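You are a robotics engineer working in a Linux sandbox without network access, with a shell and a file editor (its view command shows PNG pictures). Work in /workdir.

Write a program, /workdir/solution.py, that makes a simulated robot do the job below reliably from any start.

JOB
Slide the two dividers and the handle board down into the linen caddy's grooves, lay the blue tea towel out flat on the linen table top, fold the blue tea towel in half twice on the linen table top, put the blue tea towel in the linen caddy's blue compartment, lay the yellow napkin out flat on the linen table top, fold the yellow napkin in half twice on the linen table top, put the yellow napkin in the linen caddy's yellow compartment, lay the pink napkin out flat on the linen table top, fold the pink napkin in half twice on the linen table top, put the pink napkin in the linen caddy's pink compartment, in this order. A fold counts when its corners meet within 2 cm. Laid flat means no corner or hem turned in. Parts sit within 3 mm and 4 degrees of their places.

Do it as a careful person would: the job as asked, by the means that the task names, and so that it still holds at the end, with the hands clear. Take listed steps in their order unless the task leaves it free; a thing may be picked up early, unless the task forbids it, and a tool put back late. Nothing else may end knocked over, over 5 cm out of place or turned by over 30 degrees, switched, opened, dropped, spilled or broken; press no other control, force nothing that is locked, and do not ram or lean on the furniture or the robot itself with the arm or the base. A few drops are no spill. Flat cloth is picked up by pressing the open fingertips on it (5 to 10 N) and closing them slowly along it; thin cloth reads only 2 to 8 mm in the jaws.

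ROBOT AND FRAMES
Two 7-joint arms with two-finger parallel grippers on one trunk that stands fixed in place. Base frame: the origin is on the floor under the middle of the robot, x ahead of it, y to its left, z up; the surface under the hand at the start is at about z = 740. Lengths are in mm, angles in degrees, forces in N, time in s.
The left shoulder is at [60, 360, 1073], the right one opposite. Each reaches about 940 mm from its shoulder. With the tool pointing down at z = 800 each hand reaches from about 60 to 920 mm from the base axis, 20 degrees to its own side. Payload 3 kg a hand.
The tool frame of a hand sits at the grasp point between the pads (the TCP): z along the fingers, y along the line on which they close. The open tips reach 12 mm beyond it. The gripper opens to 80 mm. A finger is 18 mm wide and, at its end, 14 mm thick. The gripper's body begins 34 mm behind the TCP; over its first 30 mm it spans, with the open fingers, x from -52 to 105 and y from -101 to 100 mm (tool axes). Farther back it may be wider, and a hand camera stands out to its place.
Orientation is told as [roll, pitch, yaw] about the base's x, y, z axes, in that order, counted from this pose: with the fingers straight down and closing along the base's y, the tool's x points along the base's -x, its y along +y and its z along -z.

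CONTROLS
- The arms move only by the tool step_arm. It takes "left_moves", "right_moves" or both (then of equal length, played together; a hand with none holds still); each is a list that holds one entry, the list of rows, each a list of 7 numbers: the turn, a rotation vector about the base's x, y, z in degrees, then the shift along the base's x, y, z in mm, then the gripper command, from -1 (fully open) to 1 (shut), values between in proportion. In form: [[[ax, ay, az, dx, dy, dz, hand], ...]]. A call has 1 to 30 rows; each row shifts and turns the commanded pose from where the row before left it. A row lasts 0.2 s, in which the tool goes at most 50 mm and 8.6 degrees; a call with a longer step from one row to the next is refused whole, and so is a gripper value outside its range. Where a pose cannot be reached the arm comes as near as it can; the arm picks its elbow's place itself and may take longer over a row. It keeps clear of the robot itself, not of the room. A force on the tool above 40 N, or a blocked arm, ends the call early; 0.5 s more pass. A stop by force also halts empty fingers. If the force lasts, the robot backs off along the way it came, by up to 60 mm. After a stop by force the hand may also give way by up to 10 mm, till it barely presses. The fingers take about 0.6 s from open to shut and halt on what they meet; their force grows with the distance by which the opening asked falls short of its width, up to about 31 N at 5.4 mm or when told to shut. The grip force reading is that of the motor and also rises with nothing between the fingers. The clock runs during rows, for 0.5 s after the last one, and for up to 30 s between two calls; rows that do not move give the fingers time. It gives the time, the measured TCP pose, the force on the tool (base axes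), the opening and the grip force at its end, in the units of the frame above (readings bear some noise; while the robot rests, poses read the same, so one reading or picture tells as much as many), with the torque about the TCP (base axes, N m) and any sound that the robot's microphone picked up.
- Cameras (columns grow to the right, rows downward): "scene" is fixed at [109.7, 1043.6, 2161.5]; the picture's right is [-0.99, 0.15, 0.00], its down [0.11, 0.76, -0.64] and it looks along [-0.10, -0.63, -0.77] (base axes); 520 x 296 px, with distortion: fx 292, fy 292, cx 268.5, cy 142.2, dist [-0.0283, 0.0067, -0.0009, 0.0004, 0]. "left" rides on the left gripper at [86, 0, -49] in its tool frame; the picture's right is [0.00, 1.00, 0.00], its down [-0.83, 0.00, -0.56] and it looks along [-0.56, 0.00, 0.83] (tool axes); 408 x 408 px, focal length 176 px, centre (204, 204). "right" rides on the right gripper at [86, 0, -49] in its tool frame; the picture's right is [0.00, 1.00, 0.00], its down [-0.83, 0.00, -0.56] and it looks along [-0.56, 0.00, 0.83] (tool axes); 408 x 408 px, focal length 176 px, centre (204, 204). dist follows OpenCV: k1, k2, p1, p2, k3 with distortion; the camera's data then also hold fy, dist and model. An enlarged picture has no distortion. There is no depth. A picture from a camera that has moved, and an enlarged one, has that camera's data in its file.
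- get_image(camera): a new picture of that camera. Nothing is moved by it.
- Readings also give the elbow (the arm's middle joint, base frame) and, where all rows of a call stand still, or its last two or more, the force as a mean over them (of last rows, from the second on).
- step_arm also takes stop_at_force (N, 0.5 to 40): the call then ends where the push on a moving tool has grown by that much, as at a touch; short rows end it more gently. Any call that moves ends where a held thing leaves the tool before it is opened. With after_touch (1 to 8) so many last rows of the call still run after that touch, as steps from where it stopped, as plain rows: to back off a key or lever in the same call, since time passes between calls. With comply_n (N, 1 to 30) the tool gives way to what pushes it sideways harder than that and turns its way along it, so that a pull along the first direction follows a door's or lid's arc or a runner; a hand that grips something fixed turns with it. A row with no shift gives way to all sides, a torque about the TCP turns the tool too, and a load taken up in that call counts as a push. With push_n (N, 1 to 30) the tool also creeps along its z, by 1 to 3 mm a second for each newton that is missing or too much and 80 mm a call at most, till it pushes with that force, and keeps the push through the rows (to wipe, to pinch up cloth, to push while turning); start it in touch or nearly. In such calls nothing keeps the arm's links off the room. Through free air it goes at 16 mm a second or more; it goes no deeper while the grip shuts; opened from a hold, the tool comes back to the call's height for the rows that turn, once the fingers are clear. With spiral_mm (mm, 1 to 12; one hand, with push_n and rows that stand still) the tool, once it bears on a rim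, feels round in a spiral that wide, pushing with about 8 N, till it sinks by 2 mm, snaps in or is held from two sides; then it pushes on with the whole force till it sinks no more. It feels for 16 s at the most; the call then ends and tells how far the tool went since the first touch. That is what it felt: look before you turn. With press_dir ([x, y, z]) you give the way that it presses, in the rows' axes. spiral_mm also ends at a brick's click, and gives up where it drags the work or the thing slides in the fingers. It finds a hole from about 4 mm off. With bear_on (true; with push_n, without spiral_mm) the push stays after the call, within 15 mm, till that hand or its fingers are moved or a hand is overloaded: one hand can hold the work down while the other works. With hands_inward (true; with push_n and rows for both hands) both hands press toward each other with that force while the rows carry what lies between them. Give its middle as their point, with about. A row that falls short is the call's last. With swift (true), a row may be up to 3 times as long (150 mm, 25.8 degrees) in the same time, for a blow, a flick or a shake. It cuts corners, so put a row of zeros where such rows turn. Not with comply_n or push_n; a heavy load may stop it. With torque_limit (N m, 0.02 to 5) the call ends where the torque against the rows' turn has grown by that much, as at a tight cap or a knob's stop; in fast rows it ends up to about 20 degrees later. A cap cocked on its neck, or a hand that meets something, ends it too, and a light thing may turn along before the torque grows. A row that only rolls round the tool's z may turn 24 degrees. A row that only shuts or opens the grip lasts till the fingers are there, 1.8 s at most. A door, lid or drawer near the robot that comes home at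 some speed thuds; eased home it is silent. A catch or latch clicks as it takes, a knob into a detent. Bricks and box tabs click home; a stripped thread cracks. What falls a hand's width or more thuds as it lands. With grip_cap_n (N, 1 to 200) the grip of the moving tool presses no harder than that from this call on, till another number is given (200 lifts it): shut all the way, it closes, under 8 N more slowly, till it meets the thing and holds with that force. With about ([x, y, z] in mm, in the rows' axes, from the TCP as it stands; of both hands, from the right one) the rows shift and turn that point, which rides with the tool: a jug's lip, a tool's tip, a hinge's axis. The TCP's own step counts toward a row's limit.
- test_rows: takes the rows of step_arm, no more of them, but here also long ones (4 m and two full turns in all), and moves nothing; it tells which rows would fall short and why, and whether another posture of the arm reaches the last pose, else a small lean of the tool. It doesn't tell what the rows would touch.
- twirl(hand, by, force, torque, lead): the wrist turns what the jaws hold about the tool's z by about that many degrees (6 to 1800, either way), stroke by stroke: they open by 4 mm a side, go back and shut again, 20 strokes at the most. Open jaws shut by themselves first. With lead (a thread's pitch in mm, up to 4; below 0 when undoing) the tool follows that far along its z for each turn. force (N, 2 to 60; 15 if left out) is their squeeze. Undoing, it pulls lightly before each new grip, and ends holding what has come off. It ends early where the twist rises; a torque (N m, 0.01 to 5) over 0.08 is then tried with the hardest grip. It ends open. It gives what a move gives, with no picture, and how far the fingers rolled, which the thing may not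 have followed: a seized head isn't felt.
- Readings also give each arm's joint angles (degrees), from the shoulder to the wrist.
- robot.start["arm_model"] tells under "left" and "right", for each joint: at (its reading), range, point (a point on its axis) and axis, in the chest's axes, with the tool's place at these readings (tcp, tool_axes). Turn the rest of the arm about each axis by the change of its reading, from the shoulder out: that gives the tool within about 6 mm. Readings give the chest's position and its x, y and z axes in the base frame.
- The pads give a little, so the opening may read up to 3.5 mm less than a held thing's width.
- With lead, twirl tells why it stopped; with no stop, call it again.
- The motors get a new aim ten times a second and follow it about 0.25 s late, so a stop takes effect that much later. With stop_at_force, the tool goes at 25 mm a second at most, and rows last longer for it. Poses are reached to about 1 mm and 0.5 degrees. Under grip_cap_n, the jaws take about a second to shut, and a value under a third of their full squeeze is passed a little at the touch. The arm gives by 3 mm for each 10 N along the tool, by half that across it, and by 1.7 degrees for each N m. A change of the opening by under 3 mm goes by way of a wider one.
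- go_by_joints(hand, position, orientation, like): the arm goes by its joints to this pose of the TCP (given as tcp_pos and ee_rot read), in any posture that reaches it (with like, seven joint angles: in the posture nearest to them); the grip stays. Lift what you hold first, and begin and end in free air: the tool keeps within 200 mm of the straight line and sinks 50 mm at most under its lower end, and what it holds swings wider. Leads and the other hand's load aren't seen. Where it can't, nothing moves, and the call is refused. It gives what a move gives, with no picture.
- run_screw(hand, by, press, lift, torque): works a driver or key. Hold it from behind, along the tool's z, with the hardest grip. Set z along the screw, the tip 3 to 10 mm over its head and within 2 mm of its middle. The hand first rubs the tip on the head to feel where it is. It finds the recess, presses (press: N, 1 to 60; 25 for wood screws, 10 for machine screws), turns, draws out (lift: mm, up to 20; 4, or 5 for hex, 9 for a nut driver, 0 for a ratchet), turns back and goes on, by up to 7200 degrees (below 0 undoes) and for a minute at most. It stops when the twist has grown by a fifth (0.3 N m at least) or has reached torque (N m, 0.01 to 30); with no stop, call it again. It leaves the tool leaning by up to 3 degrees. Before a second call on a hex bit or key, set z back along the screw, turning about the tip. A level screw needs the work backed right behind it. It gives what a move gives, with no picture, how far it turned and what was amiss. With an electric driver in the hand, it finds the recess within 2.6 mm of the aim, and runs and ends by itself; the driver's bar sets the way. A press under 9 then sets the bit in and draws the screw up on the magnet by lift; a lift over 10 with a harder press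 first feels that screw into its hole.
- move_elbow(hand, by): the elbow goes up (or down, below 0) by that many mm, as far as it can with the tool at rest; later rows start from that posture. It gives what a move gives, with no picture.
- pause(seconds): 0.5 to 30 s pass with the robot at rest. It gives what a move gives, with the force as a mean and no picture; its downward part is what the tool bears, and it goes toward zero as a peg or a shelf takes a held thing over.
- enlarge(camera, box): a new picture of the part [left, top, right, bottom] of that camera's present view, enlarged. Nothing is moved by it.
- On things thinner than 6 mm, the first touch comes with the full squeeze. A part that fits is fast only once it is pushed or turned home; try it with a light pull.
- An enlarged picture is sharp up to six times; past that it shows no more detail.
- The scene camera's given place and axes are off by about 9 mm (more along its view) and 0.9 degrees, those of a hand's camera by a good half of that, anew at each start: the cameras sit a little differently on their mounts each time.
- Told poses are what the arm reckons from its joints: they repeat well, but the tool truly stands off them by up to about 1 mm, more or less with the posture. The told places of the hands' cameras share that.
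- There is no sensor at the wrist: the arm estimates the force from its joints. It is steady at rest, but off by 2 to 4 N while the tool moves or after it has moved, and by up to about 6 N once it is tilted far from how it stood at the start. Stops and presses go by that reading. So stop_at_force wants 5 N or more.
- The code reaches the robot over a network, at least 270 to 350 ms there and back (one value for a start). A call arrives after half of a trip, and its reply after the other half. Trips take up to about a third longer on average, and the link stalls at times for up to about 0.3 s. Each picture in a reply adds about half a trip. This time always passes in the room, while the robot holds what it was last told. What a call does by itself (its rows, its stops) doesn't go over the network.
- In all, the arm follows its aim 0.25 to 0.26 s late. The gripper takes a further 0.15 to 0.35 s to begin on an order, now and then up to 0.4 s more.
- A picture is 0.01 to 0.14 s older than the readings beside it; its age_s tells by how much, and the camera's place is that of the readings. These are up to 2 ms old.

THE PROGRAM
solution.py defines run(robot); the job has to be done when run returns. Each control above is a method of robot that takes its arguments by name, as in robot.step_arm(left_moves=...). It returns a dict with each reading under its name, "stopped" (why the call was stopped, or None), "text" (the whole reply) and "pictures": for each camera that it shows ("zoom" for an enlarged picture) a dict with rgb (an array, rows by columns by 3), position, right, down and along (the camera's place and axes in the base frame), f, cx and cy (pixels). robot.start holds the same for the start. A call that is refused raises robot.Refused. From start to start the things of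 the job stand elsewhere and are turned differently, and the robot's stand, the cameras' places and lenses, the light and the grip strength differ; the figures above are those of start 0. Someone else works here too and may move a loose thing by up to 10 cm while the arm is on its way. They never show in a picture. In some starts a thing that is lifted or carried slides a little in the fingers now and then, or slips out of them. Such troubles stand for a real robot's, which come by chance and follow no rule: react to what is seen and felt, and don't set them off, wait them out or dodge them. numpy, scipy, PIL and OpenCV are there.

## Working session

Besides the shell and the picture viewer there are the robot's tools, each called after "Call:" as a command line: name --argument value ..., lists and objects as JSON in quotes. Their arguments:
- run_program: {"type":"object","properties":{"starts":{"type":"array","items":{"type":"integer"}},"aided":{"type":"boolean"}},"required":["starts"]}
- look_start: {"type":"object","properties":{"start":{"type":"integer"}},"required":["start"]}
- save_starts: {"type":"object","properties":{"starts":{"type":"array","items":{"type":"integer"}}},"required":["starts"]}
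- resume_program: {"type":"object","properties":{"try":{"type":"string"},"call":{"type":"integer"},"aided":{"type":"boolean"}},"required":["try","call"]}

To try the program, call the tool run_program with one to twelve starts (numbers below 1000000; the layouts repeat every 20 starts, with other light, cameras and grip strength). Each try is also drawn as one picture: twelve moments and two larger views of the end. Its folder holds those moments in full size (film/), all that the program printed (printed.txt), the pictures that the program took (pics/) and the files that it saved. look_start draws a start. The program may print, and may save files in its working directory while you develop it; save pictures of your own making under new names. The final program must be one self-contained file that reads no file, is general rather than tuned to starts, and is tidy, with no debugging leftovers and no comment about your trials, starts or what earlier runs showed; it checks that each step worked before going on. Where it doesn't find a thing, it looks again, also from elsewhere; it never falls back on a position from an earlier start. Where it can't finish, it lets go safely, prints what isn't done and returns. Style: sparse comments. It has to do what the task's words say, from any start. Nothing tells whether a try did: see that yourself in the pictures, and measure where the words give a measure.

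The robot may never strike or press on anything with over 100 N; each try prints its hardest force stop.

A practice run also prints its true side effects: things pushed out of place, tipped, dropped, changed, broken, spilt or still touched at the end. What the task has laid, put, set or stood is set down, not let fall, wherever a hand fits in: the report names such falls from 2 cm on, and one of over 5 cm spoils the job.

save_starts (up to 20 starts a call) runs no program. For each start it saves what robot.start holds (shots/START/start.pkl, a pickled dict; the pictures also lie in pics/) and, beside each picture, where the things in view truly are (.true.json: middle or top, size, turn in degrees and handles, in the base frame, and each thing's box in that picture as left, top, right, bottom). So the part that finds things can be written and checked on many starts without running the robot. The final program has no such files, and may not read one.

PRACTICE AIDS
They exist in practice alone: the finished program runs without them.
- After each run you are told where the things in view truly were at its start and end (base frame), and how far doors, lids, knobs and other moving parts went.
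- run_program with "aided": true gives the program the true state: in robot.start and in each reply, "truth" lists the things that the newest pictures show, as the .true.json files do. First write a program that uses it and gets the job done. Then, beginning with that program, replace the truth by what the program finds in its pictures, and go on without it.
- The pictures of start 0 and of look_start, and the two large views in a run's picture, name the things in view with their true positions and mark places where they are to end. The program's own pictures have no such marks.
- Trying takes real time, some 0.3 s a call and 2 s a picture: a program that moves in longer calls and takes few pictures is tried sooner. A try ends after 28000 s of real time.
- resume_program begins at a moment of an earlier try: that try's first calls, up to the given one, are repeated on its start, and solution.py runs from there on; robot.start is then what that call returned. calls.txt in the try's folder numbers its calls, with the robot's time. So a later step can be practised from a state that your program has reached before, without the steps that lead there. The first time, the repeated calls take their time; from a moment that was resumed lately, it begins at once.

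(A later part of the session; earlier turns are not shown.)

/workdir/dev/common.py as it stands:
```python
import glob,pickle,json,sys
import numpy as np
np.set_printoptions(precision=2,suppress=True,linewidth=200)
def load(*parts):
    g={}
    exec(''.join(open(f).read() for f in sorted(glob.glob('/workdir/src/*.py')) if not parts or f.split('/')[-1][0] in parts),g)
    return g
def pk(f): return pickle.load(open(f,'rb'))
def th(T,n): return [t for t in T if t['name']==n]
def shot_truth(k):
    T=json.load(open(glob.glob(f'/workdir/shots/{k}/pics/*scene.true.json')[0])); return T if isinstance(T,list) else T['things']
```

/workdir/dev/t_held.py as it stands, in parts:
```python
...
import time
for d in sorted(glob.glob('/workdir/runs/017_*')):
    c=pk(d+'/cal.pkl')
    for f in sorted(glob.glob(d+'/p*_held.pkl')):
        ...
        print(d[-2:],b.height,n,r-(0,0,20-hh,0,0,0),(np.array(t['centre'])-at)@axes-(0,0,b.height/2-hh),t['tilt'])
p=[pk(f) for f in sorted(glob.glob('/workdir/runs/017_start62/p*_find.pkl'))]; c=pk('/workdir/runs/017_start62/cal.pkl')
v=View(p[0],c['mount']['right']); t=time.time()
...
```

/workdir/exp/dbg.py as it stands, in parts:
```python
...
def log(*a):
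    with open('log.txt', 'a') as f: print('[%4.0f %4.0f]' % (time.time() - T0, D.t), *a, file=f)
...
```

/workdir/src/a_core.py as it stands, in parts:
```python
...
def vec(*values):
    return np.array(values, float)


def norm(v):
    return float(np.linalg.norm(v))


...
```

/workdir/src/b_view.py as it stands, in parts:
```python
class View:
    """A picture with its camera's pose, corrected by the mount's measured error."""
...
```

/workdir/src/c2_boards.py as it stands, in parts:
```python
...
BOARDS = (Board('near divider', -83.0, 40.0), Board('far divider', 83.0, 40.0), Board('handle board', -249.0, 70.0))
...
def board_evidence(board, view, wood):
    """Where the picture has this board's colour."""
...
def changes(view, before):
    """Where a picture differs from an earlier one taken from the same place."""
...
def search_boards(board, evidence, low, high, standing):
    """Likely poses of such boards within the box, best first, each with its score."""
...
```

Call:
run_program --starts '[80,81,84,85,89,90,93,97]' --aided true

```text
start 80: the program ran to its end; ended at 383 s after 213 calls; force stops 0; side effects: none; picture: runs/018_start80/film.png
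truly, at the start (base frame, mm): caddy handle board middle [809.0, -18.0, 780.0], turned -91.0 degrees; white divider middle [733.0, -16.0, 765.0], turned -91.0 degrees; white divider middle [771.0, -17.0, 765.0], turned -91.0 degrees; blue tea towel middle [599.0, 7.0, 757.0], its own corners [[565.0, 61.0, 741.0], [482.0, -31.0, 741.0], [678.0, -35.0, 741.0], [622.0, 133.0, 741.0]], 40% lying open; linen table top top [724.0, -11.0, 740.0], turned -90.0 degrees; linen caddy's blue compartment top [676.0, -395.0, 748.0], turned -90.0 degrees; yellow napkin middle [493.0, 292.0, 757.0], its own corners [[410.0, 374.0, 744.0], [403.0, 261.0, 741.0], [506.0, 206.0, 741.0], [608.0, 329.0, 744.0]], 34% lying open; linen caddy's yellow compartment top [510.0, -395.0, 748.0], turned -90.0 degrees; pink napkin middle [717.0, 392.0, 756.0], its own corners [[726.0, 502.0, 741.0], [744.0, 440.0, 741.0], [769.0, 370.0, 751.0], [646.0, 418.0, 741.0]], 29% lying open; linen caddy's pink compartment top [842.0, -395.0, 748.0], turned -90.0 degrees; linen caddy middle [676.0, -395.0, 779.0], turned -90.0 degrees; slotted holder middle [771.0, -17.0, 748.0], turned -91.0 degrees
truly, at the end (base frame, mm): caddy handle board middle [427.0, -396.0, 783.0], turned -90.0 degrees; white divider middle [593.0, -395.0, 768.0], turned -90.0 degrees; white divider middle [759.0, -395.0, 768.0], turned -90.0 degrees; blue tea towel middle [599.0, 7.0, 757.0], its own corners [[565.0, 61.0, 741.0], [482.0, -31.0, 741.0], [678.0, -35.0, 741.0], [622.0, 133.0, 741.0]], 40% lying open; linen table top top [724.0, -11.0, 740.0], turned -90.0 degrees; linen caddy's blue compartment top [676.0, -395.0, 748.0], turned -90.0 degrees; yellow napkin middle [493.0, 292.0, 757.0], its own corners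 [[410.0, 374.0, 744.0], [403.0, 261.0, 741.0], [506.0, 206.0, 741.0], [608.0, 329.0, 744.0]], 34% lying open; linen caddy's yellow compartment top [510.0, -395.0, 748.0], turned -90.0 degrees; pink napkin middle [717.0, 392.0, 756.0], its own corners [[726.0, 502.0, 741.0], [744.0, 440.0, 741.0], [769.0, 370.0, 751.0], [646.0, 418.0, 741.0]], 29% lying open; linen caddy's pink compartment top [842.0, -395.0, 748.0], turned -90.0 degrees; linen caddy middle [676.0, -395.0, 779.0], turned -90.0 degrees

start 81: the program crashed; ended at 347 s after 183 calls; force stops 0; side effects: none; picture: runs/018_start81/film.png
truly, at the start (base frame, mm): caddy handle board middle [721.0, -40.0, 780.0], turned -77.0 degrees; white divider middle [646.0, -56.0, 765.0], turned -77.0 degrees; white divider middle [684.0, -48.0, 765.0], turned -77.0 degrees; blue tea towel middle [499.0, 57.0, 756.0], its own corners [[465.0, 111.0, 741.0], [382.0, 19.0, 741.0], [577.0, 15.0, 741.0], [522.0, 183.0, 741.0]], 40% lying open; linen table top top [624.0, 39.0, 740.0], turned -90.0 degrees; linen caddy's blue compartment top [576.0, -345.0, 748.0], turned -90.0 degrees; yellow napkin middle [414.0, 425.0, 755.0], its own corners [[342.0, 514.0, 741.0], [320.0, 363.0, 741.0], [446.0, 358.0, 744.0], [522.0, 471.0, 743.0]], 36% lying open; linen caddy's yellow compartment top [410.0, -345.0, 748.0], turned -90.0 degrees; pink napkin middle [687.0, 336.0, 755.0], its own corners [[675.0, 449.0, 741.0], [702.0, 384.0, 741.0], [739.0, 240.0, 741.0], [637.0, 363.0, 741.0]], 31% lying open; linen caddy's pink compartment top [742.0, -345.0, 748.0], turned -90.0 degrees; slotted holder middle [684.0, -48.0, 748.0], turned -77.0 degrees; linen caddy middle [576.0, -345.0, 779.0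], turned -90.0 degrees
truly, at the end (base frame, mm): caddy handle board middle [360.0, -360.0, 801.0], turned -85.0 degrees; white divider middle [491.0, -367.0, 768.0], turned -85.0 degrees; white divider middle [656.0, -354.0, 768.0], turned -85.0 degrees; blue tea towel middle [500.0, 57.0, 756.0], its own corners [[465.0, 111.0, 741.0], [382.0, 19.0, 741.0], [578.0, 15.0, 741.0], [522.0, 183.0, 741.0]], 40% lying open; linen table top top [624.0, 39.0, 740.0], turned -90.0 degrees; linen caddy's blue compartment top [573.0, -360.0, 748.0], turned -85.0 degrees; yellow napkin middle [414.0, 425.0, 755.0], its own corners [[342.0, 514.0, 741.0], [320.0, 363.0, 741.0], [446.0, 358.0, 744.0], [522.0, 471.0, 743.0]], 36% lying open; linen caddy's yellow compartment top [407.0, -373.0, 748.0], turned -85.0 degrees; pink napkin middle [687.0, 336.0, 755.0], its own corners [[675.0, 449.0, 741.0], [702.0, 384.0, 741.0], [739.0, 240.0, 741.0], [637.0, 363.0, 741.0]], 31% lying open; linen caddy's pink compartment top [738.0, -347.0, 748.0], turned -85.0 degrees; linen caddy middle [573.0, -360.0, 779.0], turned -85.0 degrees
Traceback (most recent call last):
  File "solution.py", line 1387, in run
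    for b in BOARDS: F.fit(b)
                     ~~~~~^^^
  File "solution.py", line 994, in fit
    self.rescue(board, pose, fumbles % 4)
    ~~~~~~~~~~~^^^^^^^^^^^^^^^^^^^^^^^^^^
  File "solution.py", line 927, in rescue
    for hand, way, edgewise, offset, up in self.rescue_grips(board, pose):
                                           ~~~~~~~~~~~~~~~~~^^^^^^^^^^^^^
  File "solution.py", line 915, in rescue_grips
    turn = Rotation.from_matrix(axes * (-1, 1, -1)).as_euler('xyz', degrees=True)
           ~~~~~~~~~~~~~~~~~~~~^^^^^^^^^^^^^^^^^^^^
  File "scipy/spatial/transform/_rotation.pyx", line 1143, in scipy.spatial.transform._rotation.Rotation.from_matrix
ValueError: Non-positive determinant (left-handed or null coordinate frame) in rotation matrix 0: [[-0.1  0.   0. ]
 [ 1.  -0.   0. ]
 [ 0.1  0.   0. ]].

start 84: the program ran to its end; ended at 397 s after 211 calls; force stops 0; side effects: none; picture: runs/018_start84/film.png
truly, at the start (base frame, mm): caddy handle board middle [771.0, -183.0, 780.0], turned -86.0 degrees; white divider middle [695.0, -189.0, 765.0], turned -86.0 degrees; white divider middle [733.0, -186.0, 765.0], turned -86.0 degrees; blue tea towel middle [549.0, -93.0, 756.0], its own corners [[515.0, -39.0, 741.0], [432.0, -131.0, 741.0], [628.0, -136.0, 741.0], [572.0, 33.0, 741.0]], 41% lying open; linen table top top [674.0, -111.0, 740.0], turned -90.0 degrees; linen caddy's blue compartment top [626.0, -495.0, 748.0], turned -90.0 degrees; yellow napkin middle [477.0, 221.0, 757.0], its own corners [[418.0, 307.0, 741.0], [379.0, 180.0, 741.0], [504.0, 147.0, 741.0], [598.0, 246.0, 741.0]], 31% lying open; linen caddy's yellow compartment top [460.0, -495.0, 748.0], turned -90.0 degrees; pink napkin middle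 [741.0, 259.0, 757.0], its own corners [[762.0, 384.0, 769.0], [744.0, 314.0, 741.0], [786.0, 149.0, 741.0], [654.0, 245.0, 741.0]], 32% lying open; linen caddy's pink compartment top [792.0, -495.0, 748.0], turned -90.0 degrees; slotted holder middle [733.0, -186.0, 748.0], turned -86.0 degrees; linen caddy middle [626.0, -495.0, 779.0], turned -90.0 degrees
truly, at the end (base frame, mm): caddy handle board middle [377.0, -496.0, 783.0], turned -90.0 degrees; white divider middle [543.0, -496.0, 768.0], turned -90.0 degrees; white divider middle [709.0, -496.0, 768.0], turned -90.0 degrees; blue tea towel middle [549.0, -93.0, 756.0], its own corners [[515.0, -39.0, 741.0], [432.0, -131.0, 741.0], [628.0, -136.0, 741.0], [572.0, 33.0, 741.0]], 41% lying open; linen table top top [674.0, -111.0, 740.0], turned -90.0 degrees; linen caddy's blue compartment top [626.0, -495.0, 748.0], turned -90.0 degrees; yellow napkin middle [477.0, 221.0, 757.0], its own corners [[418.0, 307.0, 741.0], [379.0, 180.0, 741.0], [504.0, 147.0, 741.0], [598.0, 246.0, 741.0]], 31% lying open; linen caddy's yellow compartment top [460.0, -496.0, 748.0], turned -90.0 degrees; pink napkin middle [741.0, 259.0, 757.0], its own corners [[762.0, 384.0, 769.0], [744.0, 314.0, 741.0], [786.0, 149.0, 741.0], [654.0, 245.0, 741.0]], 32% lying open; linen caddy's pink compartment top [792.0, -495.0, 748.0], turned -90.0 degrees; linen caddy middle [626.0, -495.0, 779.0], turned -90.0 degrees; slotted holder middle [733.0, -186.0, 748.0], turned -86.0 degrees

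start 85: the program crashed; ended at 122 s after 68 calls; force stops 0; side effects: none; picture: runs/018_start85/film.png
truly, at the start (base frame, mm): caddy handle board middle [824.0, -4.0, 780.0], turned -82.0 degrees; white divider middle [749.0, -14.0, 765.0], turned -82.0 degrees; white divider middle [786.0, -9.0, 765.0], turned -82.0 degrees; blue tea towel middle [600.0, 106.0, 756.0], its own corners [[565.0, 161.0, 741.0], [482.0, 69.0, 741.0], [678.0, 64.0, 741.0], [622.0, 233.0, 741.0]], 41% lying open; linen table top top [724.0, 89.0, 740.0], turned -90.0 degrees; linen caddy's blue compartment top [676.0, -295.0, 748.0], turned -90.0 degrees; yellow napkin middle [511.0, 472.0, 757.0], its own corners [[441.0, 556.0, 744.0], [425.0, 431.0, 741.0], [554.0, 401.0, 741.0], [628.0, 495.0, 741.0]], 29% lying open; linen caddy's yellow compartment top [510.0, -295.0, 748.0], turned -90.0 degrees; pink napkin middle [765.0, 453.0, 756.0], its own corners [[762.0, 580.0, 741.0], [782.0, 491.0, 741.0], [805.0, 321.0, 741.0], [706.0, 458.0, 744.0]], 39% lying open; linen caddy's pink compartment top [842.0, -295.0, 748.0], turned -90.0 degrees; linen caddy middle [676.0, -295.0, 779.0], turned -90.0 degrees; slotted holder middle [786.0, -9.0, 748.0], turned -82.0 degrees
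truly, at the end (base frame, mm): caddy handle board middle [824.0, -4.0, 780.0], turned -82.0 degrees; white divider middle [584.0, -280.0, 786.0], turned -89.0 degrees; white divider middle [786.0, -9.0, 765.0], turned -82.0 degrees; blue tea towel middle [600.0, 106.0, 756.0], its own corners [[565.0, 161.0, 741.0], [482.0, 69.0, 741.0], [678.0, 64.0, 741.0], [622.0, 233.0, 741.0]], 41% lying open; linen table top top [724.0, 89.0, 740.0], turned -90.0 degrees; linen caddy's blue compartment top [676.0, -295.0, 748.0], turned -90.0 degrees; yellow napkin middle [511.0, 472.0, 757.0], its own corners [[441.0, 556.0, 744.0], [425.0, 431.0, 741.0], [554.0, 401.0, 741.0], [628.0, 495.0, 741.0]], 29% lying open; linen caddy's yellow compartment top [510.0, -295.0, 748.0], turned -90.0 degrees; pink napkin middle [765.0, 453.0, 756.0], its own corners [[762.0, 580.0, 741.0], [782.0, 491.0, 741.0], [805.0, 321.0, 741.0], [706.0, 458.0, 744.0]], 39% lying open; linen caddy's pink compartment top [842.0, -295.0, 748.0], turned -90.0 degrees; linen caddy middle [676.0, -295.0, 779.0], turned -90.0 degrees
Traceback (most recent call last):
  File "solution.py", line 1387, in run
    for b in BOARDS: F.fit(b)
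                     ~~~~~^^^
  File "solution.py", line 994, in fit
    self.rescue(board, pose, fumbles % 4)
    ~~~~~~~~~~~^^^^^^^^^^^^^^^^^^^^^^^^^^
  File "solution.py", line 927, in rescue
    for hand, way, edgewise, offset, up in self.rescue_grips(board, pose):
                                           ~~~~~~~~~~~~~~~~~^^^^^^^^^^^^^
  File "solution.py", line 915, in rescue_grips
    turn = Rotation.from_matrix(axes * (-1, 1, -1)).as_euler('xyz', degrees=True)
           ~~~~~~~~~~~~~~~~~~~~^^^^^^^^^^^^^^^^^^^^
  File "scipy/spatial/transform/_rotation.pyx", line 1143, in scipy.spatial.transform._rotation.Rotation.from_matrix
ValueError: Non-positive determinant (left-handed or null coordinate frame) in rotation matrix 0: [[ 0.   0.  -0. ]
 [-1.   0.  -0. ]
 [-0.1  0.   0. ]].

start 89: the program ran to its end; ended at 408 s after 220 calls; force stops 0; side effects: none; picture: runs/018_start89/film.png
truly, at the start (base frame, mm): caddy handle board middle [671.0, 31.0, 780.0], turned -88.0 degrees; white divider middle [595.0, 29.0, 765.0], turned -88.0 degrees; white divider middle [633.0, 30.0, 765.0], turned -88.0 degrees; blue tea towel middle [450.0, 157.0, 756.0], its own corners [[415.0, 211.0, 741.0], [332.0, 119.0, 741.0], [528.0, 114.0, 741.0], [472.0, 283.0, 741.0]], 41% lying open; linen table top top [574.0, 139.0, 740.0], turned -90.0 degrees; linen caddy's blue compartment top [526.0, -245.0, 748.0], turned -90.0 degrees; yellow napkin middle [358.0, 530.0, 757.0], its own corners [[260.0, 586.0, 741.0], [296.0, 460.0, 741.0], [401.0, 467.0, 741.0], [465.0, 592.0, 746.0]], 32% lying open; linen caddy's yellow compartment top [360.0, -245.0, 748.0], turned -90.0 degrees; pink napkin middle [622.0, 498.0, 756.0], its own corners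 [[675.0, 606.0, 753.0], [643.0, 555.0, 741.0], [635.0, 372.0, 741.0], [567.0, 533.0, 741.0]], 29% lying open; linen caddy's pink compartment top [692.0, -245.0, 748.0], turned -90.0 degrees; linen caddy middle [526.0, -245.0, 779.0], turned -90.0 degrees; slotted holder middle [633.0, 30.0, 748.0], turned -88.0 degrees
truly, at the end (base frame, mm): caddy handle board middle [277.0, -245.0, 783.0], turned -90.0 degrees; white divider middle [443.0, -246.0, 768.0], turned -90.0 degrees; white divider middle [609.0, -245.0, 768.0], turned -90.0 degrees; blue tea towel middle [450.0, 156.0, 755.0], its own corners [[415.0, 211.0, 741.0], [332.0, 119.0, 741.0], [530.0, 115.0, 741.0], [472.0, 283.0, 741.0]], 41% lying open; linen table top top [574.0, 139.0, 740.0], turned -90.0 degrees; linen caddy's blue compartment top [526.0, -245.0, 748.0], turned -90.0 degrees; yellow napkin middle [358.0, 530.0, 757.0], its own corners [[260.0, 586.0, 741.0], [296.0, 460.0, 741.0], [401.0, 467.0, 741.0], [465.0, 592.0, 746.0]], 32% lying open; linen caddy's yellow compartment top [360.0, -245.0, 748.0], turned -90.0 degrees; pink napkin middle [622.0, 498.0, 756.0], its own corners [[675.0, 606.0, 753.0], [643.0, 555.0, 741.0], [635.0, 372.0, 741.0], [567.0, 533.0, 741.0]], 29% lying open; linen caddy's pink compartment top [692.0, -245.0, 748.0], turned -90.0 degrees; linen caddy middle [526.0, -245.0, 779.0], turned -90.0 degrees; slotted holder middle [633.0, 30.0, 748.0], turned -88.0 degrees

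start 90: the program ran to its end; ended at 518 s after 341 calls; force stops 0; side effects: ln end on the floor; picture: runs/018_start90/film.png
truly, at the start (base frame, mm): caddy handle board middle [865.0, -122.0, 780.0], turned -88.0 degrees; white divider middle [789.0, -124.0, 765.0], turned -88.0 degrees; white divider middle [827.0, -123.0, 765.0], turned -88.0 degrees; blue tea towel middle [650.0, 7.0, 756.0], its own corners [[615.0, 61.0, 741.0], [532.0, -31.0, 741.0], [728.0, -35.0, 741.0], [672.0, 133.0, 741.0]], 41% lying open; linen table top top [774.0, -11.0, 740.0], turned -90.0 degrees; linen caddy's blue compartment top [726.0, -395.0, 748.0], turned -90.0 degrees; yellow napkin middle [543.0, 402.0, 755.0], its own corners [[449.0, 478.0, 742.0], [440.0, 372.0, 741.0], [555.0, 316.0, 741.0], [667.0, 415.0, 746.0]], 36% lying open; linen caddy's yellow compartment top [560.0, -395.0, 748.0], turned -90.0 degrees; pink napkin middle [783.0, 343.0, 756.0], its own corners [[772.0, 457.0, 742.0], [792.0, 372.0, 741.0], [817.0, 223.0, 741.0], [707.0, 372.0, 741.0]], 36% lying open; linen caddy's pink compartment top [892.0, -395.0, 748.0], turned -90.0 degrees
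truly, at the end (base frame, mm): caddy handle board middle [352.0, -303.0, 3.0], turned -90.0 degrees; white divider middle [643.0, -395.0, 768.0], turned -90.0 degrees; white divider middle [809.0, -395.0, 768.0], turned -90.0 degrees; blue tea towel middle [650.0, 7.0, 756.0], its own corners [[615.0, 61.0, 741.0], [532.0, -31.0, 741.0], [728.0, -35.0, 741.0], [672.0, 133.0, 741.0]], 41% lying open; linen caddy's blue compartment top [726.0, -395.0, 748.0], turned -90.0 degrees; yellow napkin middle [543.0, 402.0, 755.0], its own corners [[449.0, 478.0, 742.0], [440.0, 372.0, 741.0], [555.0, 316.0, 741.0], [667.0, 415.0, 746.0]], 36% lying open; linen caddy's yellow compartment top [560.0, -395.0, 748.0], turned -90.0 degrees; pink napkin middle [783.0, 343.0, 756.0], its own corners [[772.0, 457.0, 742.0], [792.0, 372.0, 741.0], [817.0, 223.0, 741.0], [707.0, 372.0, 741.0]], 36% lying open; linen caddy's pink compartment top [892.0, -395.0, 748.0], turned -90.0 degrees; linen caddy middle [726.0, -395.0, 779.0], turned -90.0 degrees; slotted holder middle [816.0, -123.0, 748.0], turned -90.0 degrees

start 93: the program ran to its end; ended at 536 s after 277 calls; force stops 0; side effects: none; picture: runs/018_start93/film.png
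truly, at the start (base frame, mm): caddy handle board middle [785.0, 74.0, 780.0], turned -90.0 degrees; white divider middle [709.0, 74.0, 765.0], turned -90.0 degrees; white divider middle [747.0, 74.0, 765.0], turned -90.0 degrees; blue tea towel middle [550.0, 156.0, 756.0], its own corners [[515.0, 211.0, 741.0], [432.0, 119.0, 741.0], [628.0, 114.0, 741.0], [572.0, 283.0, 741.0]], 41% lying open; linen table top top [674.0, 139.0, 740.0], turned -90.0 degrees; linen caddy's blue compartment top [626.0, -245.0, 748.0], turned -90.0 degrees; yellow napkin middle [474.0, 441.0, 760.0], its own corners [[392.0, 515.0, 744.0], [398.0, 393.0, 741.0], [482.0, 357.0, 741.0], [597.0, 485.0, 743.0]], 33% lying open; linen caddy's yellow compartment top [460.0, -245.0, 748.0], turned -90.0 degrees; pink napkin middle [727.0, 468.0, 753.0], its own corners [[732.0, 581.0, 741.0], [745.0, 518.0, 741.0], [721.0, 311.0, 741.0], [661.0, 522.0, 741.0]], 43% lying open; linen caddy's pink compartment top [792.0, -245.0, 748.0], turned -90.0 degrees; caddy leaflet middle [918.0, 200.0, 873.0], turned -90.0 degrees; slotted holder middle [747.0, 74.0, 748.0], turned -90.0 degrees
truly, at the end (base frame, mm): caddy handle board middle [378.0, -245.0, 783.0], turned -90.0 degrees; white divider middle [544.0, -245.0, 768.0], turned -90.0 degrees; white divider middle [709.0, -245.0, 768.0], turned -90.0 degrees; blue tea towel middle [550.0, 156.0, 755.0], its own corners [[515.0, 211.0, 741.0], [433.0, 121.0, 741.0], [634.0, 105.0, 741.0], [572.0, 283.0, 741.0]], 41% lying open; linen table top top [674.0, 139.0, 740.0], turned -90.0 degrees; linen caddy's blue compartment top [626.0, -245.0, 748.0], turned -90.0 degrees; yellow napkin middle [474.0, 441.0, 760.0], its own corners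 [[392.0, 515.0, 744.0], [398.0, 393.0, 741.0], [482.0, 357.0, 741.0], [597.0, 485.0, 743.0]], 33% lying open; linen caddy's yellow compartment top [460.0, -245.0, 748.0], turned -90.0 degrees; pink napkin middle [727.0, 468.0, 753.0], its own corners [[732.0, 581.0, 741.0], [745.0, 518.0, 741.0], [721.0, 311.0, 741.0], [661.0, 522.0, 741.0]], 43% lying open; linen caddy's pink compartment top [792.0, -245.0, 748.0], turned -90.0 degrees; linen caddy middle [626.0, -245.0, 779.0], turned -90.0 degrees

start 97: the program ran to its end; ended at 433 s after 229 calls; force stops 0; side effects: none; picture: runs/018_start97/film.png
truly, at the start (base frame, mm): caddy handle board middle [832.0, -145.0, 780.0], turned -93.0 degrees; white divider middle [756.0, -142.0, 765.0], turned -93.0 degrees; white divider middle [794.0, -143.0, 765.0], turned -93.0 degrees; blue tea towel middle [600.0, -43.0, 756.0], its own corners [[565.0, 11.0, 741.0], [482.0, -81.0, 741.0], [678.0, -85.0, 741.0], [622.0, 83.0, 741.0]], 41% lying open; linen table top top [724.0, -61.0, 740.0], turned -90.0 degrees; linen caddy's blue compartment top [676.0, -445.0, 748.0], turned -90.0 degrees; yellow napkin middle [503.0, 297.0, 757.0], its own corners [[445.0, 373.0, 741.0], [413.0, 239.0, 741.0], [532.0, 232.0, 745.0], [605.0, 358.0, 747.0]], 33% lying open; linen caddy's yellow compartment top [510.0, -445.0, 748.0], turned -90.0 degrees; pink napkin middle [747.0, 258.0, 754.0], its own corners [[740.0, 367.0, 741.0], [762.0, 304.0, 741.0], [720.0, 109.0, 766.0], [693.0, 298.0, 741.0]], 40% lying open; linen caddy's pink compartment top [842.0, -445.0, 748.0], turned -90.0 degrees; linen caddy middle [676.0, -445.0, 779.0], turned -90.0 degrees; slotted holder middle [794.0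, -143.0, 748.0], turned -93.0 degrees
truly, at the end (base frame, mm): caddy handle board middle [427.0, -445.0, 783.0], turned -90.0 degrees; white divider middle [593.0, -445.0, 768.0], turned -90.0 degrees; white divider middle [760.0, -445.0, 768.0], turned -90.0 degrees; blue tea towel middle [600.0, -44.0, 755.0], its own corners [[565.0, 11.0, 741.0], [482.0, -81.0, 741.0], [682.0, -89.0, 741.0], [622.0, 83.0, 741.0]], 41% lying open; linen table top top [724.0, -61.0, 740.0], turned -90.0 degrees; linen caddy's blue compartment top [676.0, -445.0, 748.0], turned -90.0 degrees; yellow napkin middle [503.0, 297.0, 757.0], its own corners [[445.0, 373.0, 741.0], [413.0, 239.0, 741.0], [532.0, 232.0, 745.0], [605.0, 358.0, 747.0]], 33% lying open; linen caddy's yellow compartment top [510.0, -445.0, 748.0], turned -90.0 degrees; pink napkin middle [747.0, 258.0, 754.0], its own corners [[740.0, 367.0, 741.0], [762.0, 304.0, 741.0], [720.0, 109.0, 766.0], [693.0, 298.0, 741.0]], 40% lying open; linen caddy's pink compartment top [842.0, -445.0, 748.0], turned -90.0 degrees; linen caddy middle [676.0, -445.0, 779.0], turned -90.0 degrees
```

```bash
cd /workdir; for s in 81 90 93; do echo == $s; grep -v -e caddy -e ' pre ' -e "('" runs/018_start$s/log.txt | cut -c1-150 | head -48; done; grep -c 'NOT IN' runs/018*/log.txt; grep -h -c handover runs/018*/log.txt
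```

```text
== 81
[  26   20] layout 1 [0.9 1.  0.6] -4.5 1128
[  36   30] REACH right (row 6: the arm is stretched; short by 16.0 mm and 2.0 degrees) [665.7, -115.5, 1110.1]
[  49   33] find 8 [645.4 -57.7 765.  102.7   0.    0. ] err (array([-0.6, -1.7,  0. ]), -77.0, 0) wait 2
[  82   54] DROP 0.86
[  91   61] REACH right (row 6: the arm is stretched; short by 18.0 mm and 2.0 degrees) [664.5, -116.4, 1109.9]
[  99   64] find 12 [ 511.6 -314.4  788.6   93.4   -8.9    1.1] err (array([1.6, 4.6, 1.6]), -87.0, 9) wait 2
[ 132   86] bench 31.8
[ 132   86] let go right 5.6 [ 339.3 -111.   771.8]
[ 146   98] REACH right (row 6: the arm is stretched; short by 18.0 mm and 2.0 degrees) [665.2, -115.6, 1109.0]
[ 153  101] find 15 [339.  -62.9 765.5 -90.4   0.9   1.8] err (array([-1. , -2.9,  5.5]), -90.0, 0) wait 2
[ 172  115] held 25 [-43.9   0.3 -10.3   0.8  -0.3  -0.1]
[ 201  134] NOT IN 11.7 5.6
[ 215  144] bench 30.3
[ 218  146] held 24 [-44.1   0.2 -10.3   0.8  -0.1  -0.2]
[ 244  166] IN -0.2 5.6
[ 258  180] home True
[ 265  187] REACH right (row 6: the arm is stretched; short by 18.0 mm and 2.0 degrees) [665.4, -116.2, 1110.4]
[ 272  191] find 23 [681.2 -48.3 765.  103.6   0.    0. ] err (array([-2.8, -0.3,  0. ]), -77.0, 0) wait 2
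[ 296  211] DROP 0.64
[ 302  218] REACH right (row 6: the arm is stretched; short by 18.0 mm and 2.0 degrees) [663.6, -114.9, 1110.2]
[ 307  221] find 27 [ 664.  -251.6  797.5  -81.    14.7   -1.8] err (array([ 0. ,  2.4, -0.5]), -81.0, 15) wait 2
[ 333  244] bench 30.0
[ 333  244] let go right 5.6 [ 339.3 -105.5  770. ]
[ 345  255] REACH right (row 6: the arm is stretched; short by 18.0 mm and 2.0 degrees) [665.1, -116.2, 1110.1]
[ 351  258] find 30 [338.3 -57.7 763.9 -90.1   1.4   1.1] err (array([-1.7, -4.7,  3.9]), -90.0, 0) wait 2
[ 371  272] held 24 [-45.2   0.5 -10.3   0.8  -0.3  -0.1]
[ 408  293] IN -0.2 5.6
[ 424  307] home True
[ 432  313] REACH right (row 6: the arm is stretched; short by 19.0 mm and 3.0 degrees) [663.6, -116.0, 1110.2]
[ 438  316] find 36 [721.6 -38.4 765.  -75.6   0.    0. ] err (array([-1.4,  0.6,  0. ]), -77.0, 5) wait 0
[ 471  337] DROP 0.91
[ 479  343] REACH right (row 6: the arm is stretched; short by 18.0 mm and 2.0 degrees) [664.2, -114.8, 1109.8]
[ 486  346] find 40 [ 362.  -355.7  788.7  -83.3    4.4    0. ] err (array([2.2, 3.2, 2.7]), -85.0, 9) wait 0
== 90
[  24   18] layout 10 [-1.6 -1.  -0.7] -4.1 1120
[  35   26] REACH right (row 5: the arm is stretched; short by 29.0 mm and 4.0 degrees) [730.5, -173.0, 1124.1]
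[  48   30] find 8 [ 788.4 -122.6  765.   -89.1    0.     0. ] err (array([-0.6,  1.4,  0. ]), -88.0, 0) wait 2
[  77   51] DROP 0.96
[  86   57] REACH right (row 5: the arm is stretched; short by 31.0 mm and 4.0 degrees) [729.3, -174.3, 1124.6]
[  93   61] find 12 [ 645.7 -385.9  789.5  -96.1    6.5   -0.7] err (array([-4.3,  3.1,  4.5]), -95.0, 9) wait 2
[ 125   83] bench 37.8
[ 125   83] let go right 5.3 [ 489.5 -163.2  777.8]
[ 138   94] REACH right (row 5: the arm is stretched; short by 30.0 mm and 4.0 degrees) [730.4, -173.3, 1124.2]
[ 145   97] find 15 [ 489.4 -107.4  765.3  -91.5    2.5    1.1] err (array([0.4, 3.6, 5.3]), -90.0, 0) wait 2
[ 171  120] bench 39.5
[ 171  120] let go left 5.1 [490.7 -53.2 779.5]
[ 183  131] REACH right (row 5: the arm is stretched; short by 31.0 mm and 4.0 degrees) [728.6, -173.2, 1125.4]
[ 189  134] find 18 [ 489.6 -106.7  765.6  -91.4    2.1    0.9] err (array([0.6, 4.3, 5.6]), -90.0, 0) wait 2
[ 203  149] held 25 [-45.1  -1.8  -9.8  -0.2  -0.1  -0.3]
[ 227  168] IN -0.2 5.5
[ 241  181] home True
[ 249  188] REACH right (row 5: the arm is stretched; short by 31.0 mm and 4.0 degrees) [729.3, -173.4, 1124.6]
[ 256  191] find 24 [ 825.7 -121.3  765.   -89.3    0.     0. ] err (array([-1.3,  1.7,  0. ]), -89.0, 0) wait 2
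[ 276  210] DROP 0.22
[ 282  216] REACH right (row 5: the arm is stretched; short by 31.0 mm and 4.0 degrees) [729.3, -173.7, 1124.8]
[ 287  219] find 28 [ 817.5 -177.3  793.9   91.7    4.7    1.6] err (array([-3.5,  0.7,  2.9]), -89.0, 7) wait 2
[ 313  240] bench 31.6
[ 313  240] let go right 5.5 [ 490.6 -182.   771.6]
[ 325  251] REACH right (row 5: the arm is stretched; short by 30.0 mm and 4.0 degrees) [729.2, -173.0, 1123.4]
[ 330  254] find 31 [ 490.7 -103.2  764.6   88.2   -2.    -1.3] err (array([-0.3,  3.8,  4.6]), -90.0, 0) wait 2
[ 346  267] held 25 [-45.   -2.2  -9.8  -0.2  -0.1  -0.2]
[ 380  288] IN -0.1 5.5
[ 395  302] home True
[ 402  308] REACH right (row 5: the arm is stretched; short by 31.0 mm and 4.0 degrees) [728.4, -172.2, 1125.1]
[ 409  311] find 37 [ 852.6 -124.2  765.   -89.4    0.     0. ] err (array([-4.4, -1.2,  0. ]), -89.0, 10) wait 0
[ 439  331] DROP 0.57
[ 447  337] REACH right (row 5: the arm is stretched; short by 31.0 mm and 4.0 degrees) [728.6, -173.9, 1125.0]
[ 453  340] find 41 [ 628.1 -279.2  803.7  -88.1   15.2   -0.3] err (array([-0.7,  4.9,  2.2]), -88.0, 17) wait 0
[ 485  361] bench 63.1
[ 485  361] let go right 5.7 [ 491.2 -158.3  803.1]
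[ 497  370] REACH right (row 5: the arm is stretched; short by 31.0 mm and 4.0 degrees) [729.2, -174.7, 1125.0]
[ 501  373] find 44 [ 490.  -109.1  763.1  -91.     0.8    0.2] err (array([-0. ,  2.7,  3.1]), -90.0, 0) wait 0
[ 521  386] held 38 [-45.   -1.7 -40.2  -0.5  -0.2  -0.5]
[ 529  390] STOP stopped in row 13 (right hand): the held thing left the tool; the commanded pose is now the measured one
[ 529  390] NOT IN 49.4 0.0
[ 536  396] REACH right (row 5: the arm is stretched; short by 30.0 mm and 4.0 degrees) [729.3, -173.1, 1123.5]
[ 543  400] find 49 [ 891.4 -279.5  762.5    1.1    1.3   17.5] err (array([539.8,  19. , 773.8]), -90.0, 90) wait 0
[ 555  411] let go right 0.0 [ 837.3 -292.8  803.2]
[ 565  420] REACH right (row 5: the arm is stretched; short by 33.0 mm and 4.0 degrees) [728.2, -174.8, 1125.2]
[ 571  422] find 52 [ 881.  -278.1  773.8   -1.2    6.7   24.1] err (array([530.4,  18.7, 784.4]), -90.0, 90) wait 0
[ 587  436] let go right 0.0 [ 789.  -285.7  805.2]
[ 598  446] REACH right (row 5: the arm is stretched; short by 33.0 mm and 4.0 degrees) [728.1, -173.9, 1124.7]
== 93
[  24   18] layout 13 [-1.   0.  -0.1] -5.2 1095
[  36   26] REACH right (row 5: the arm is stretched; short by 33.0 mm and 4.0 degrees) [658.9, -34.9, 1121.0]
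[  50   30] find 8 [708.6  75.6 765.  -89.7   0.    0. ] err (array([-0.4,  1.6,  0. ]), -90.0, 0) wait 2
[  79   51] DROP 0.79
[  89   58] REACH right (row 5: the arm is stretched; short by 33.0 mm and 5.0 degrees) [659.1, -35.3, 1121.6]
[  97   61] find 12 [ 571.3 -189.6  791.4  -90.5    8.5    0.3] err (array([-0.7,  4.4,  1.4]), -90.0, 11) wait 2
[ 129   83] bench 34.4
[ 129   83] let go right 5.2 [389.9 -14.9 774.4]
[ 144   95] REACH right (row 5: the arm is stretched; short by 33.0 mm and 4.0 degrees) [659.1, -34.5, 1121.1]
[ 151   98] find 15 [389.   37.9 762.9 -90.9   1.3   0.1] err (array([-0. ,  2.9,  2.9]), -90.0, 0) wait 2
[ 169  112] held 24 [-45.5  -1.2  -9.7  -0.2  -0.2   0. ]
[ 199  133] IN 0.0 5.4
[ 211  147] home True
[ 218  154] REACH right (row 5: the arm is stretched; short by 33.0 mm and 4.0 degrees) [658.8, -36.0, 1121.0]
[ 227  158] find 21 [746.7  76.  765.   90.5   0.    0. ] err (array([-0.3,  2. ,  0. ]), -90.0, 0) wait 2
[ 245  177] DROP 0.12
[ 252  184] REACH right (row 5: the arm is stretched; short by 35.0 mm and 5.0 degrees) [658.0, -35.3, 1123.1]
[ 258  187] find 25 [ 723.7   16.5  764.6 -105.8    1.1  -84.5] err (array([-3.3, -1.5,  4.6]), -106.0, 90) wait 2
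[ 310  229] bench 30.8
[ 310  229] let go left 5.6 [389.3  96.8 770.8]
[ 321  240] REACH right (row 5: the arm is stretched; short by 35.0 mm and 5.0 degrees) [658.1, -34.6, 1122.9]
[ 327  243] find 28 [389.   44.8 762.8  89.3  -1.   -1.5] err (array([0. , 0.8, 2.8]), -90.0, 180) wait 2
[ 342  257] held 24 [-45.4  -0.6 -10.4  -0.2  -0.1   0. ]
[ 375  278] IN 0.2 5.4
[ 391  292] home True
[ 399  299] REACH right (row 5: the arm is stretched; short by 33.0 mm and 5.0 degrees) [658.7, -34.5, 1121.5]
[ 406  303] find 34 [783.6  76.2 765.   90.2   0.    0. ] err (array([0.6, 2.2, 0. ]), -90.0, 0) wait 0
[ 432  323] DROP 0.12
[ 440  330] REACH right (row 5: the arm is stretched; short by 33.0 mm and 4.0 degrees) [659.9, -36.4, 1121.5]
[ 447  333] find 38 [685.6  19.8 761.4 -90.7   3.1 104.7] err (array([-0.9, -1.8,  3.6]), -91.0, 106) wait 0
[ 469  349] let go left 0.0 [669.7  75.1 769.7]
[ 488  361] REACH right (row 5: the arm is stretched; short by 34.0 mm and 5.0 degrees) [658.3, -35.6, 1121.0]
[ 495  364] find 41 [ 696.5   18.7  764.7   80.    -4.4 -106.9] err (array([-1.6, -0.5,  3.4]), -100.0, 108) wait 0
[ 557  409] let go left 53.6 [389.  117.5 754.8]
[ 576  420] REACH right (row 5: the arm is stretched; short by 34.0 mm and 4.0 degrees) [658.7, -34.1, 1120.9]
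[ 582  423] find 44 [414.1  29.7 744.5 -77.5   0.4  89.6] err (array([-0.5,  1.4,  1.6]), -77.0, 90) wait 0
[ 646  469] bench 53.2
[ 646  469] let go right 5.6 [388.3 -32.6 793.2]
[ 659  480] REACH right (row 5: the arm is stretched; short by 33.0 mm and 4.0 degrees) [659.9, -35.4, 1121.8]
[ 666  484] find 47 [387.1  42.8 760.5  89.2  -0.    0.2] err (array([-0.8,  1.8,  0.5]), -90.0, 0) wait 0
[ 687  498] held 42 [-45.4  -0.7 -39.8  -0.2  -0.4   0.2]
[ 722  518] IN -0.1 5.8
[ 741  533] home True
[ 744  535] END [[-248, 0, 783, -90.0, 0], [-82, 0, 768, -90.0, 0], [83, 0, 768, -90.0, 180]]
runs/018_start80/log.txt:0
runs/018_start81/log.txt:1
runs/018_start84/log.txt:0
runs/018_start85/log.txt:1
runs/018_start89/log.txt:0
runs/018_start90/log.txt:1
runs/018_start93/log.txt:0
runs/018_start97/log.txt:0
0
0
0
0
1
0
3
2
```

```bash
cd /workdir; grep -e caddy runs/018_start81/log.txt; grep -h STOP runs/018*/log.txt; cat > dev/t_find.py <<'E'
from common import *
g=load('a','b','c'); globals().update(g)
for d in sorted(glob.glob('/workdir/runs/'+sys.argv[1])):
    c=pk(d+'/cal.pkl'); fs=sorted(glob.glob(d+'/p*_find.pkl')); right=c['caddy'][1]+125; low=vec(c['front']-10,right-290); high=vec(c['front']+500,right+400)
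    done=[int(l.split()[-1]=='True') if 'home' in l else -1 for l in open(d+'/log.txt') if 'home' in l or ' find ' in l]
    k=0; before=None; i=0; out=[]
    for e in done:
        if e==1: k+=1; before=None
        if e>=0: continue
        P=[pk(f) for f in fs[i:i+3]]; i+=3; V=[View(p,c['mount']['right']) for p in P]; b=BOARDS[k]
        ev=[(v,board_evidence(b,v,c['wood']['right'])*(changes(v,before[j]) if before else 1)) for j,v in enumerate(V)]
        R=search_boards(b,ev,low if before else (low[0],right+60),high,not before)
        T=[t['centre'] for p in P for t in p['truth'] if t['name']==('white divider' if k<2 else 'caddy handle board')]
        s,p=R[0] if R else (0,np.zeros(6)); out.append('%s%s %.2f%s'%('DDH'[k],'c' if before else '',s,'' if T and min(norm(p[:3]-t) for t in T)<22 else '!'))
        if k==2 and before and len(sys.argv)>2: cv2.imwrite(f'../view/e{d[-2:]}_{i:02d}.png',np.hstack([V[0].rgb[...,::-1]]+[np.dstack([np.nan_to_num(x[1])*255]*3).astype(np.uint8) for x in ev]))
        before=before or V
    print(d[-2:],' | '.join(out))
E
cd dev; rm -f ../view/e*.png; time python3 t_find.py '018*' 1; ls ../view/e*
```

```text
[ 180  119] caddy True [0.5 1.8 0.7]
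[ 225  150] caddy True [ -3.  -14.    5.2]
[ 381  277] caddy True [ -2.2 -15.9   5.1]
[ 165  112] STOP stopped in row 1 (right hand): the held thing left the tool; the commanded pose is now the measured one
[ 529  390] STOP stopped in row 13 (right hand): the held thing left the tool; the commanded pose is now the measured one
80 D 0.74 | Dc 0.89 | Dc 0.93 | D 0.81 | Dc 0.94 | Dc 0.92 | H 0.77 | Hc 0.81 | Hc 0.93
81 D 0.74 | Dc 0.85 | Dc 0.87 | D 0.79 | Dc 0.85 | Dc 0.88 | H 0.65 | Hc 0.41!
84 D 0.74 | Dc 0.84 | Dc 0.89 | D 0.83 | Dc 0.89 | Dc 0.88 | H 0.79 | Hc 0.65 | Hc 0.90
85 D 0.62 | Dc 0.85 | Dc 0.83 | Dc 0.89
89 D 0.79 | Dc 0.86 | Dc 0.84 | D 0.76 | Dc 0.83 | Dc 0.78 | H 0.77 | Hc 0.79 | Hc 0.92
90 D 0.73 | Dc 0.90 | Dc 0.86 | Dc 0.86 | D 0.76 | Dc 0.72 | Dc 0.86 | H 0.59 | Hc 0.64 | Hc 0.94 | Hc 0.30! | Hc 0.33! | Hc 0.28! | Hc 0.60! | Hc 0.67! | Hc 0.62! | Hc 0.59! | Hc 0.58! | Hc 0.65!
93 D 0.80 | Dc 0.89 | Dc 0.92 | D 0.85 | Dc 0.84 | Dc 0.90 | H 0.74 | Hc 0.90 | Hc 0.86 | Hc 0.97 | Hc 0.95
97 D 0.65 | Dc 0.87 | Dc 0.90 | D 0.73 | Dc 0.82 | Dc 0.91 | H 0.59 | Hc 0.82 | Hc 0.95
../view/e80_24.png
../view/e80_27.png
../view/e81_24.png
../view/e84_24.png
../view/e84_27.png
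../view/e89_24.png
../view/e89_27.png
../view/e90_27.png
../view/e90_30.png
../view/e90_33.png
../view/e90_36.png
../view/e90_39.png
../view/e90_42.png
../view/e90_45.png
../view/e90_48.png
../view/e90_51.png
../view/e90_54.png
../view/e90_57.png
../view/e93_24.png
../view/e93_27.png
../view/e93_30.png
../view/e93_33.png
../view/e97_24.png
../view/e97_27.png
real	1m26.214s
user	1m22.664s
sys	0m3.060s
```

```bash
cd /workdir; python3 -c "
import cv2,numpy as np
cv2.imwrite('view/a.png',cv2.resize(np.vstack([cv2.imread('view/'+n+'.png') for n in ('e81_24','e84_24','e90_33','e90_42')]),None,fx=.75,fy=.75,interpolation=cv2.INTER_AREA))"; cat runs/018_start85/log.txt | cut -c1-140| grep -v REACH
```

```text
[  22   17] layout 5 [ 1.3 -0.6 -0.1] -2.9 1061
[  42   27] find 8 [750.2 -14.4 765.  -82.6   0.    0. ] err (array([ 1.2, -0.4,  0. ]), -82.0, 0) wait 2
[  46   32] ('right', 39.0, 0)
[  51   35] pre 36 [750.8 -13.5 -82.5]
[  67   47] DROP 0.45
[  85   57] find 12 [ 677.3 -138.2  797.1  -82.7  -15.5   -4.6] err (array([0.3, 2.8, 3.1]), -84.0, 17) wait 2
[ 118   79] bench 33.6
[ 118   79] let go right 5.5 [441.7 -65.  773.6]
[ 139   93] find 15 [442.  -10.8 762.4  89.5  -1.1   1.8] err (array([-0. ,  1.2,  2.4]), -90.0, 0) wait 2
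[ 143   96] ('right', np.float64(30.0), 0)
[ 147   99] pre 32 [443.5 -11.4  90. ]
[ 158  107] held 25 [-46.    1.5 -10.1   0.1  -0.6  -0.1]
[ 164  111] NOT IN 48.0 0.0
[ 165  112] STOP stopped in row 1 (right hand): the held thing left the tool; the commanded pose is now the measured one
[ 177  121] find 20 [ 584.6 -275.7  792.4   91.2   -8.     0. ] err (array([0.6, 4.3, 6.4]), -89.0, 9) wait 2
```

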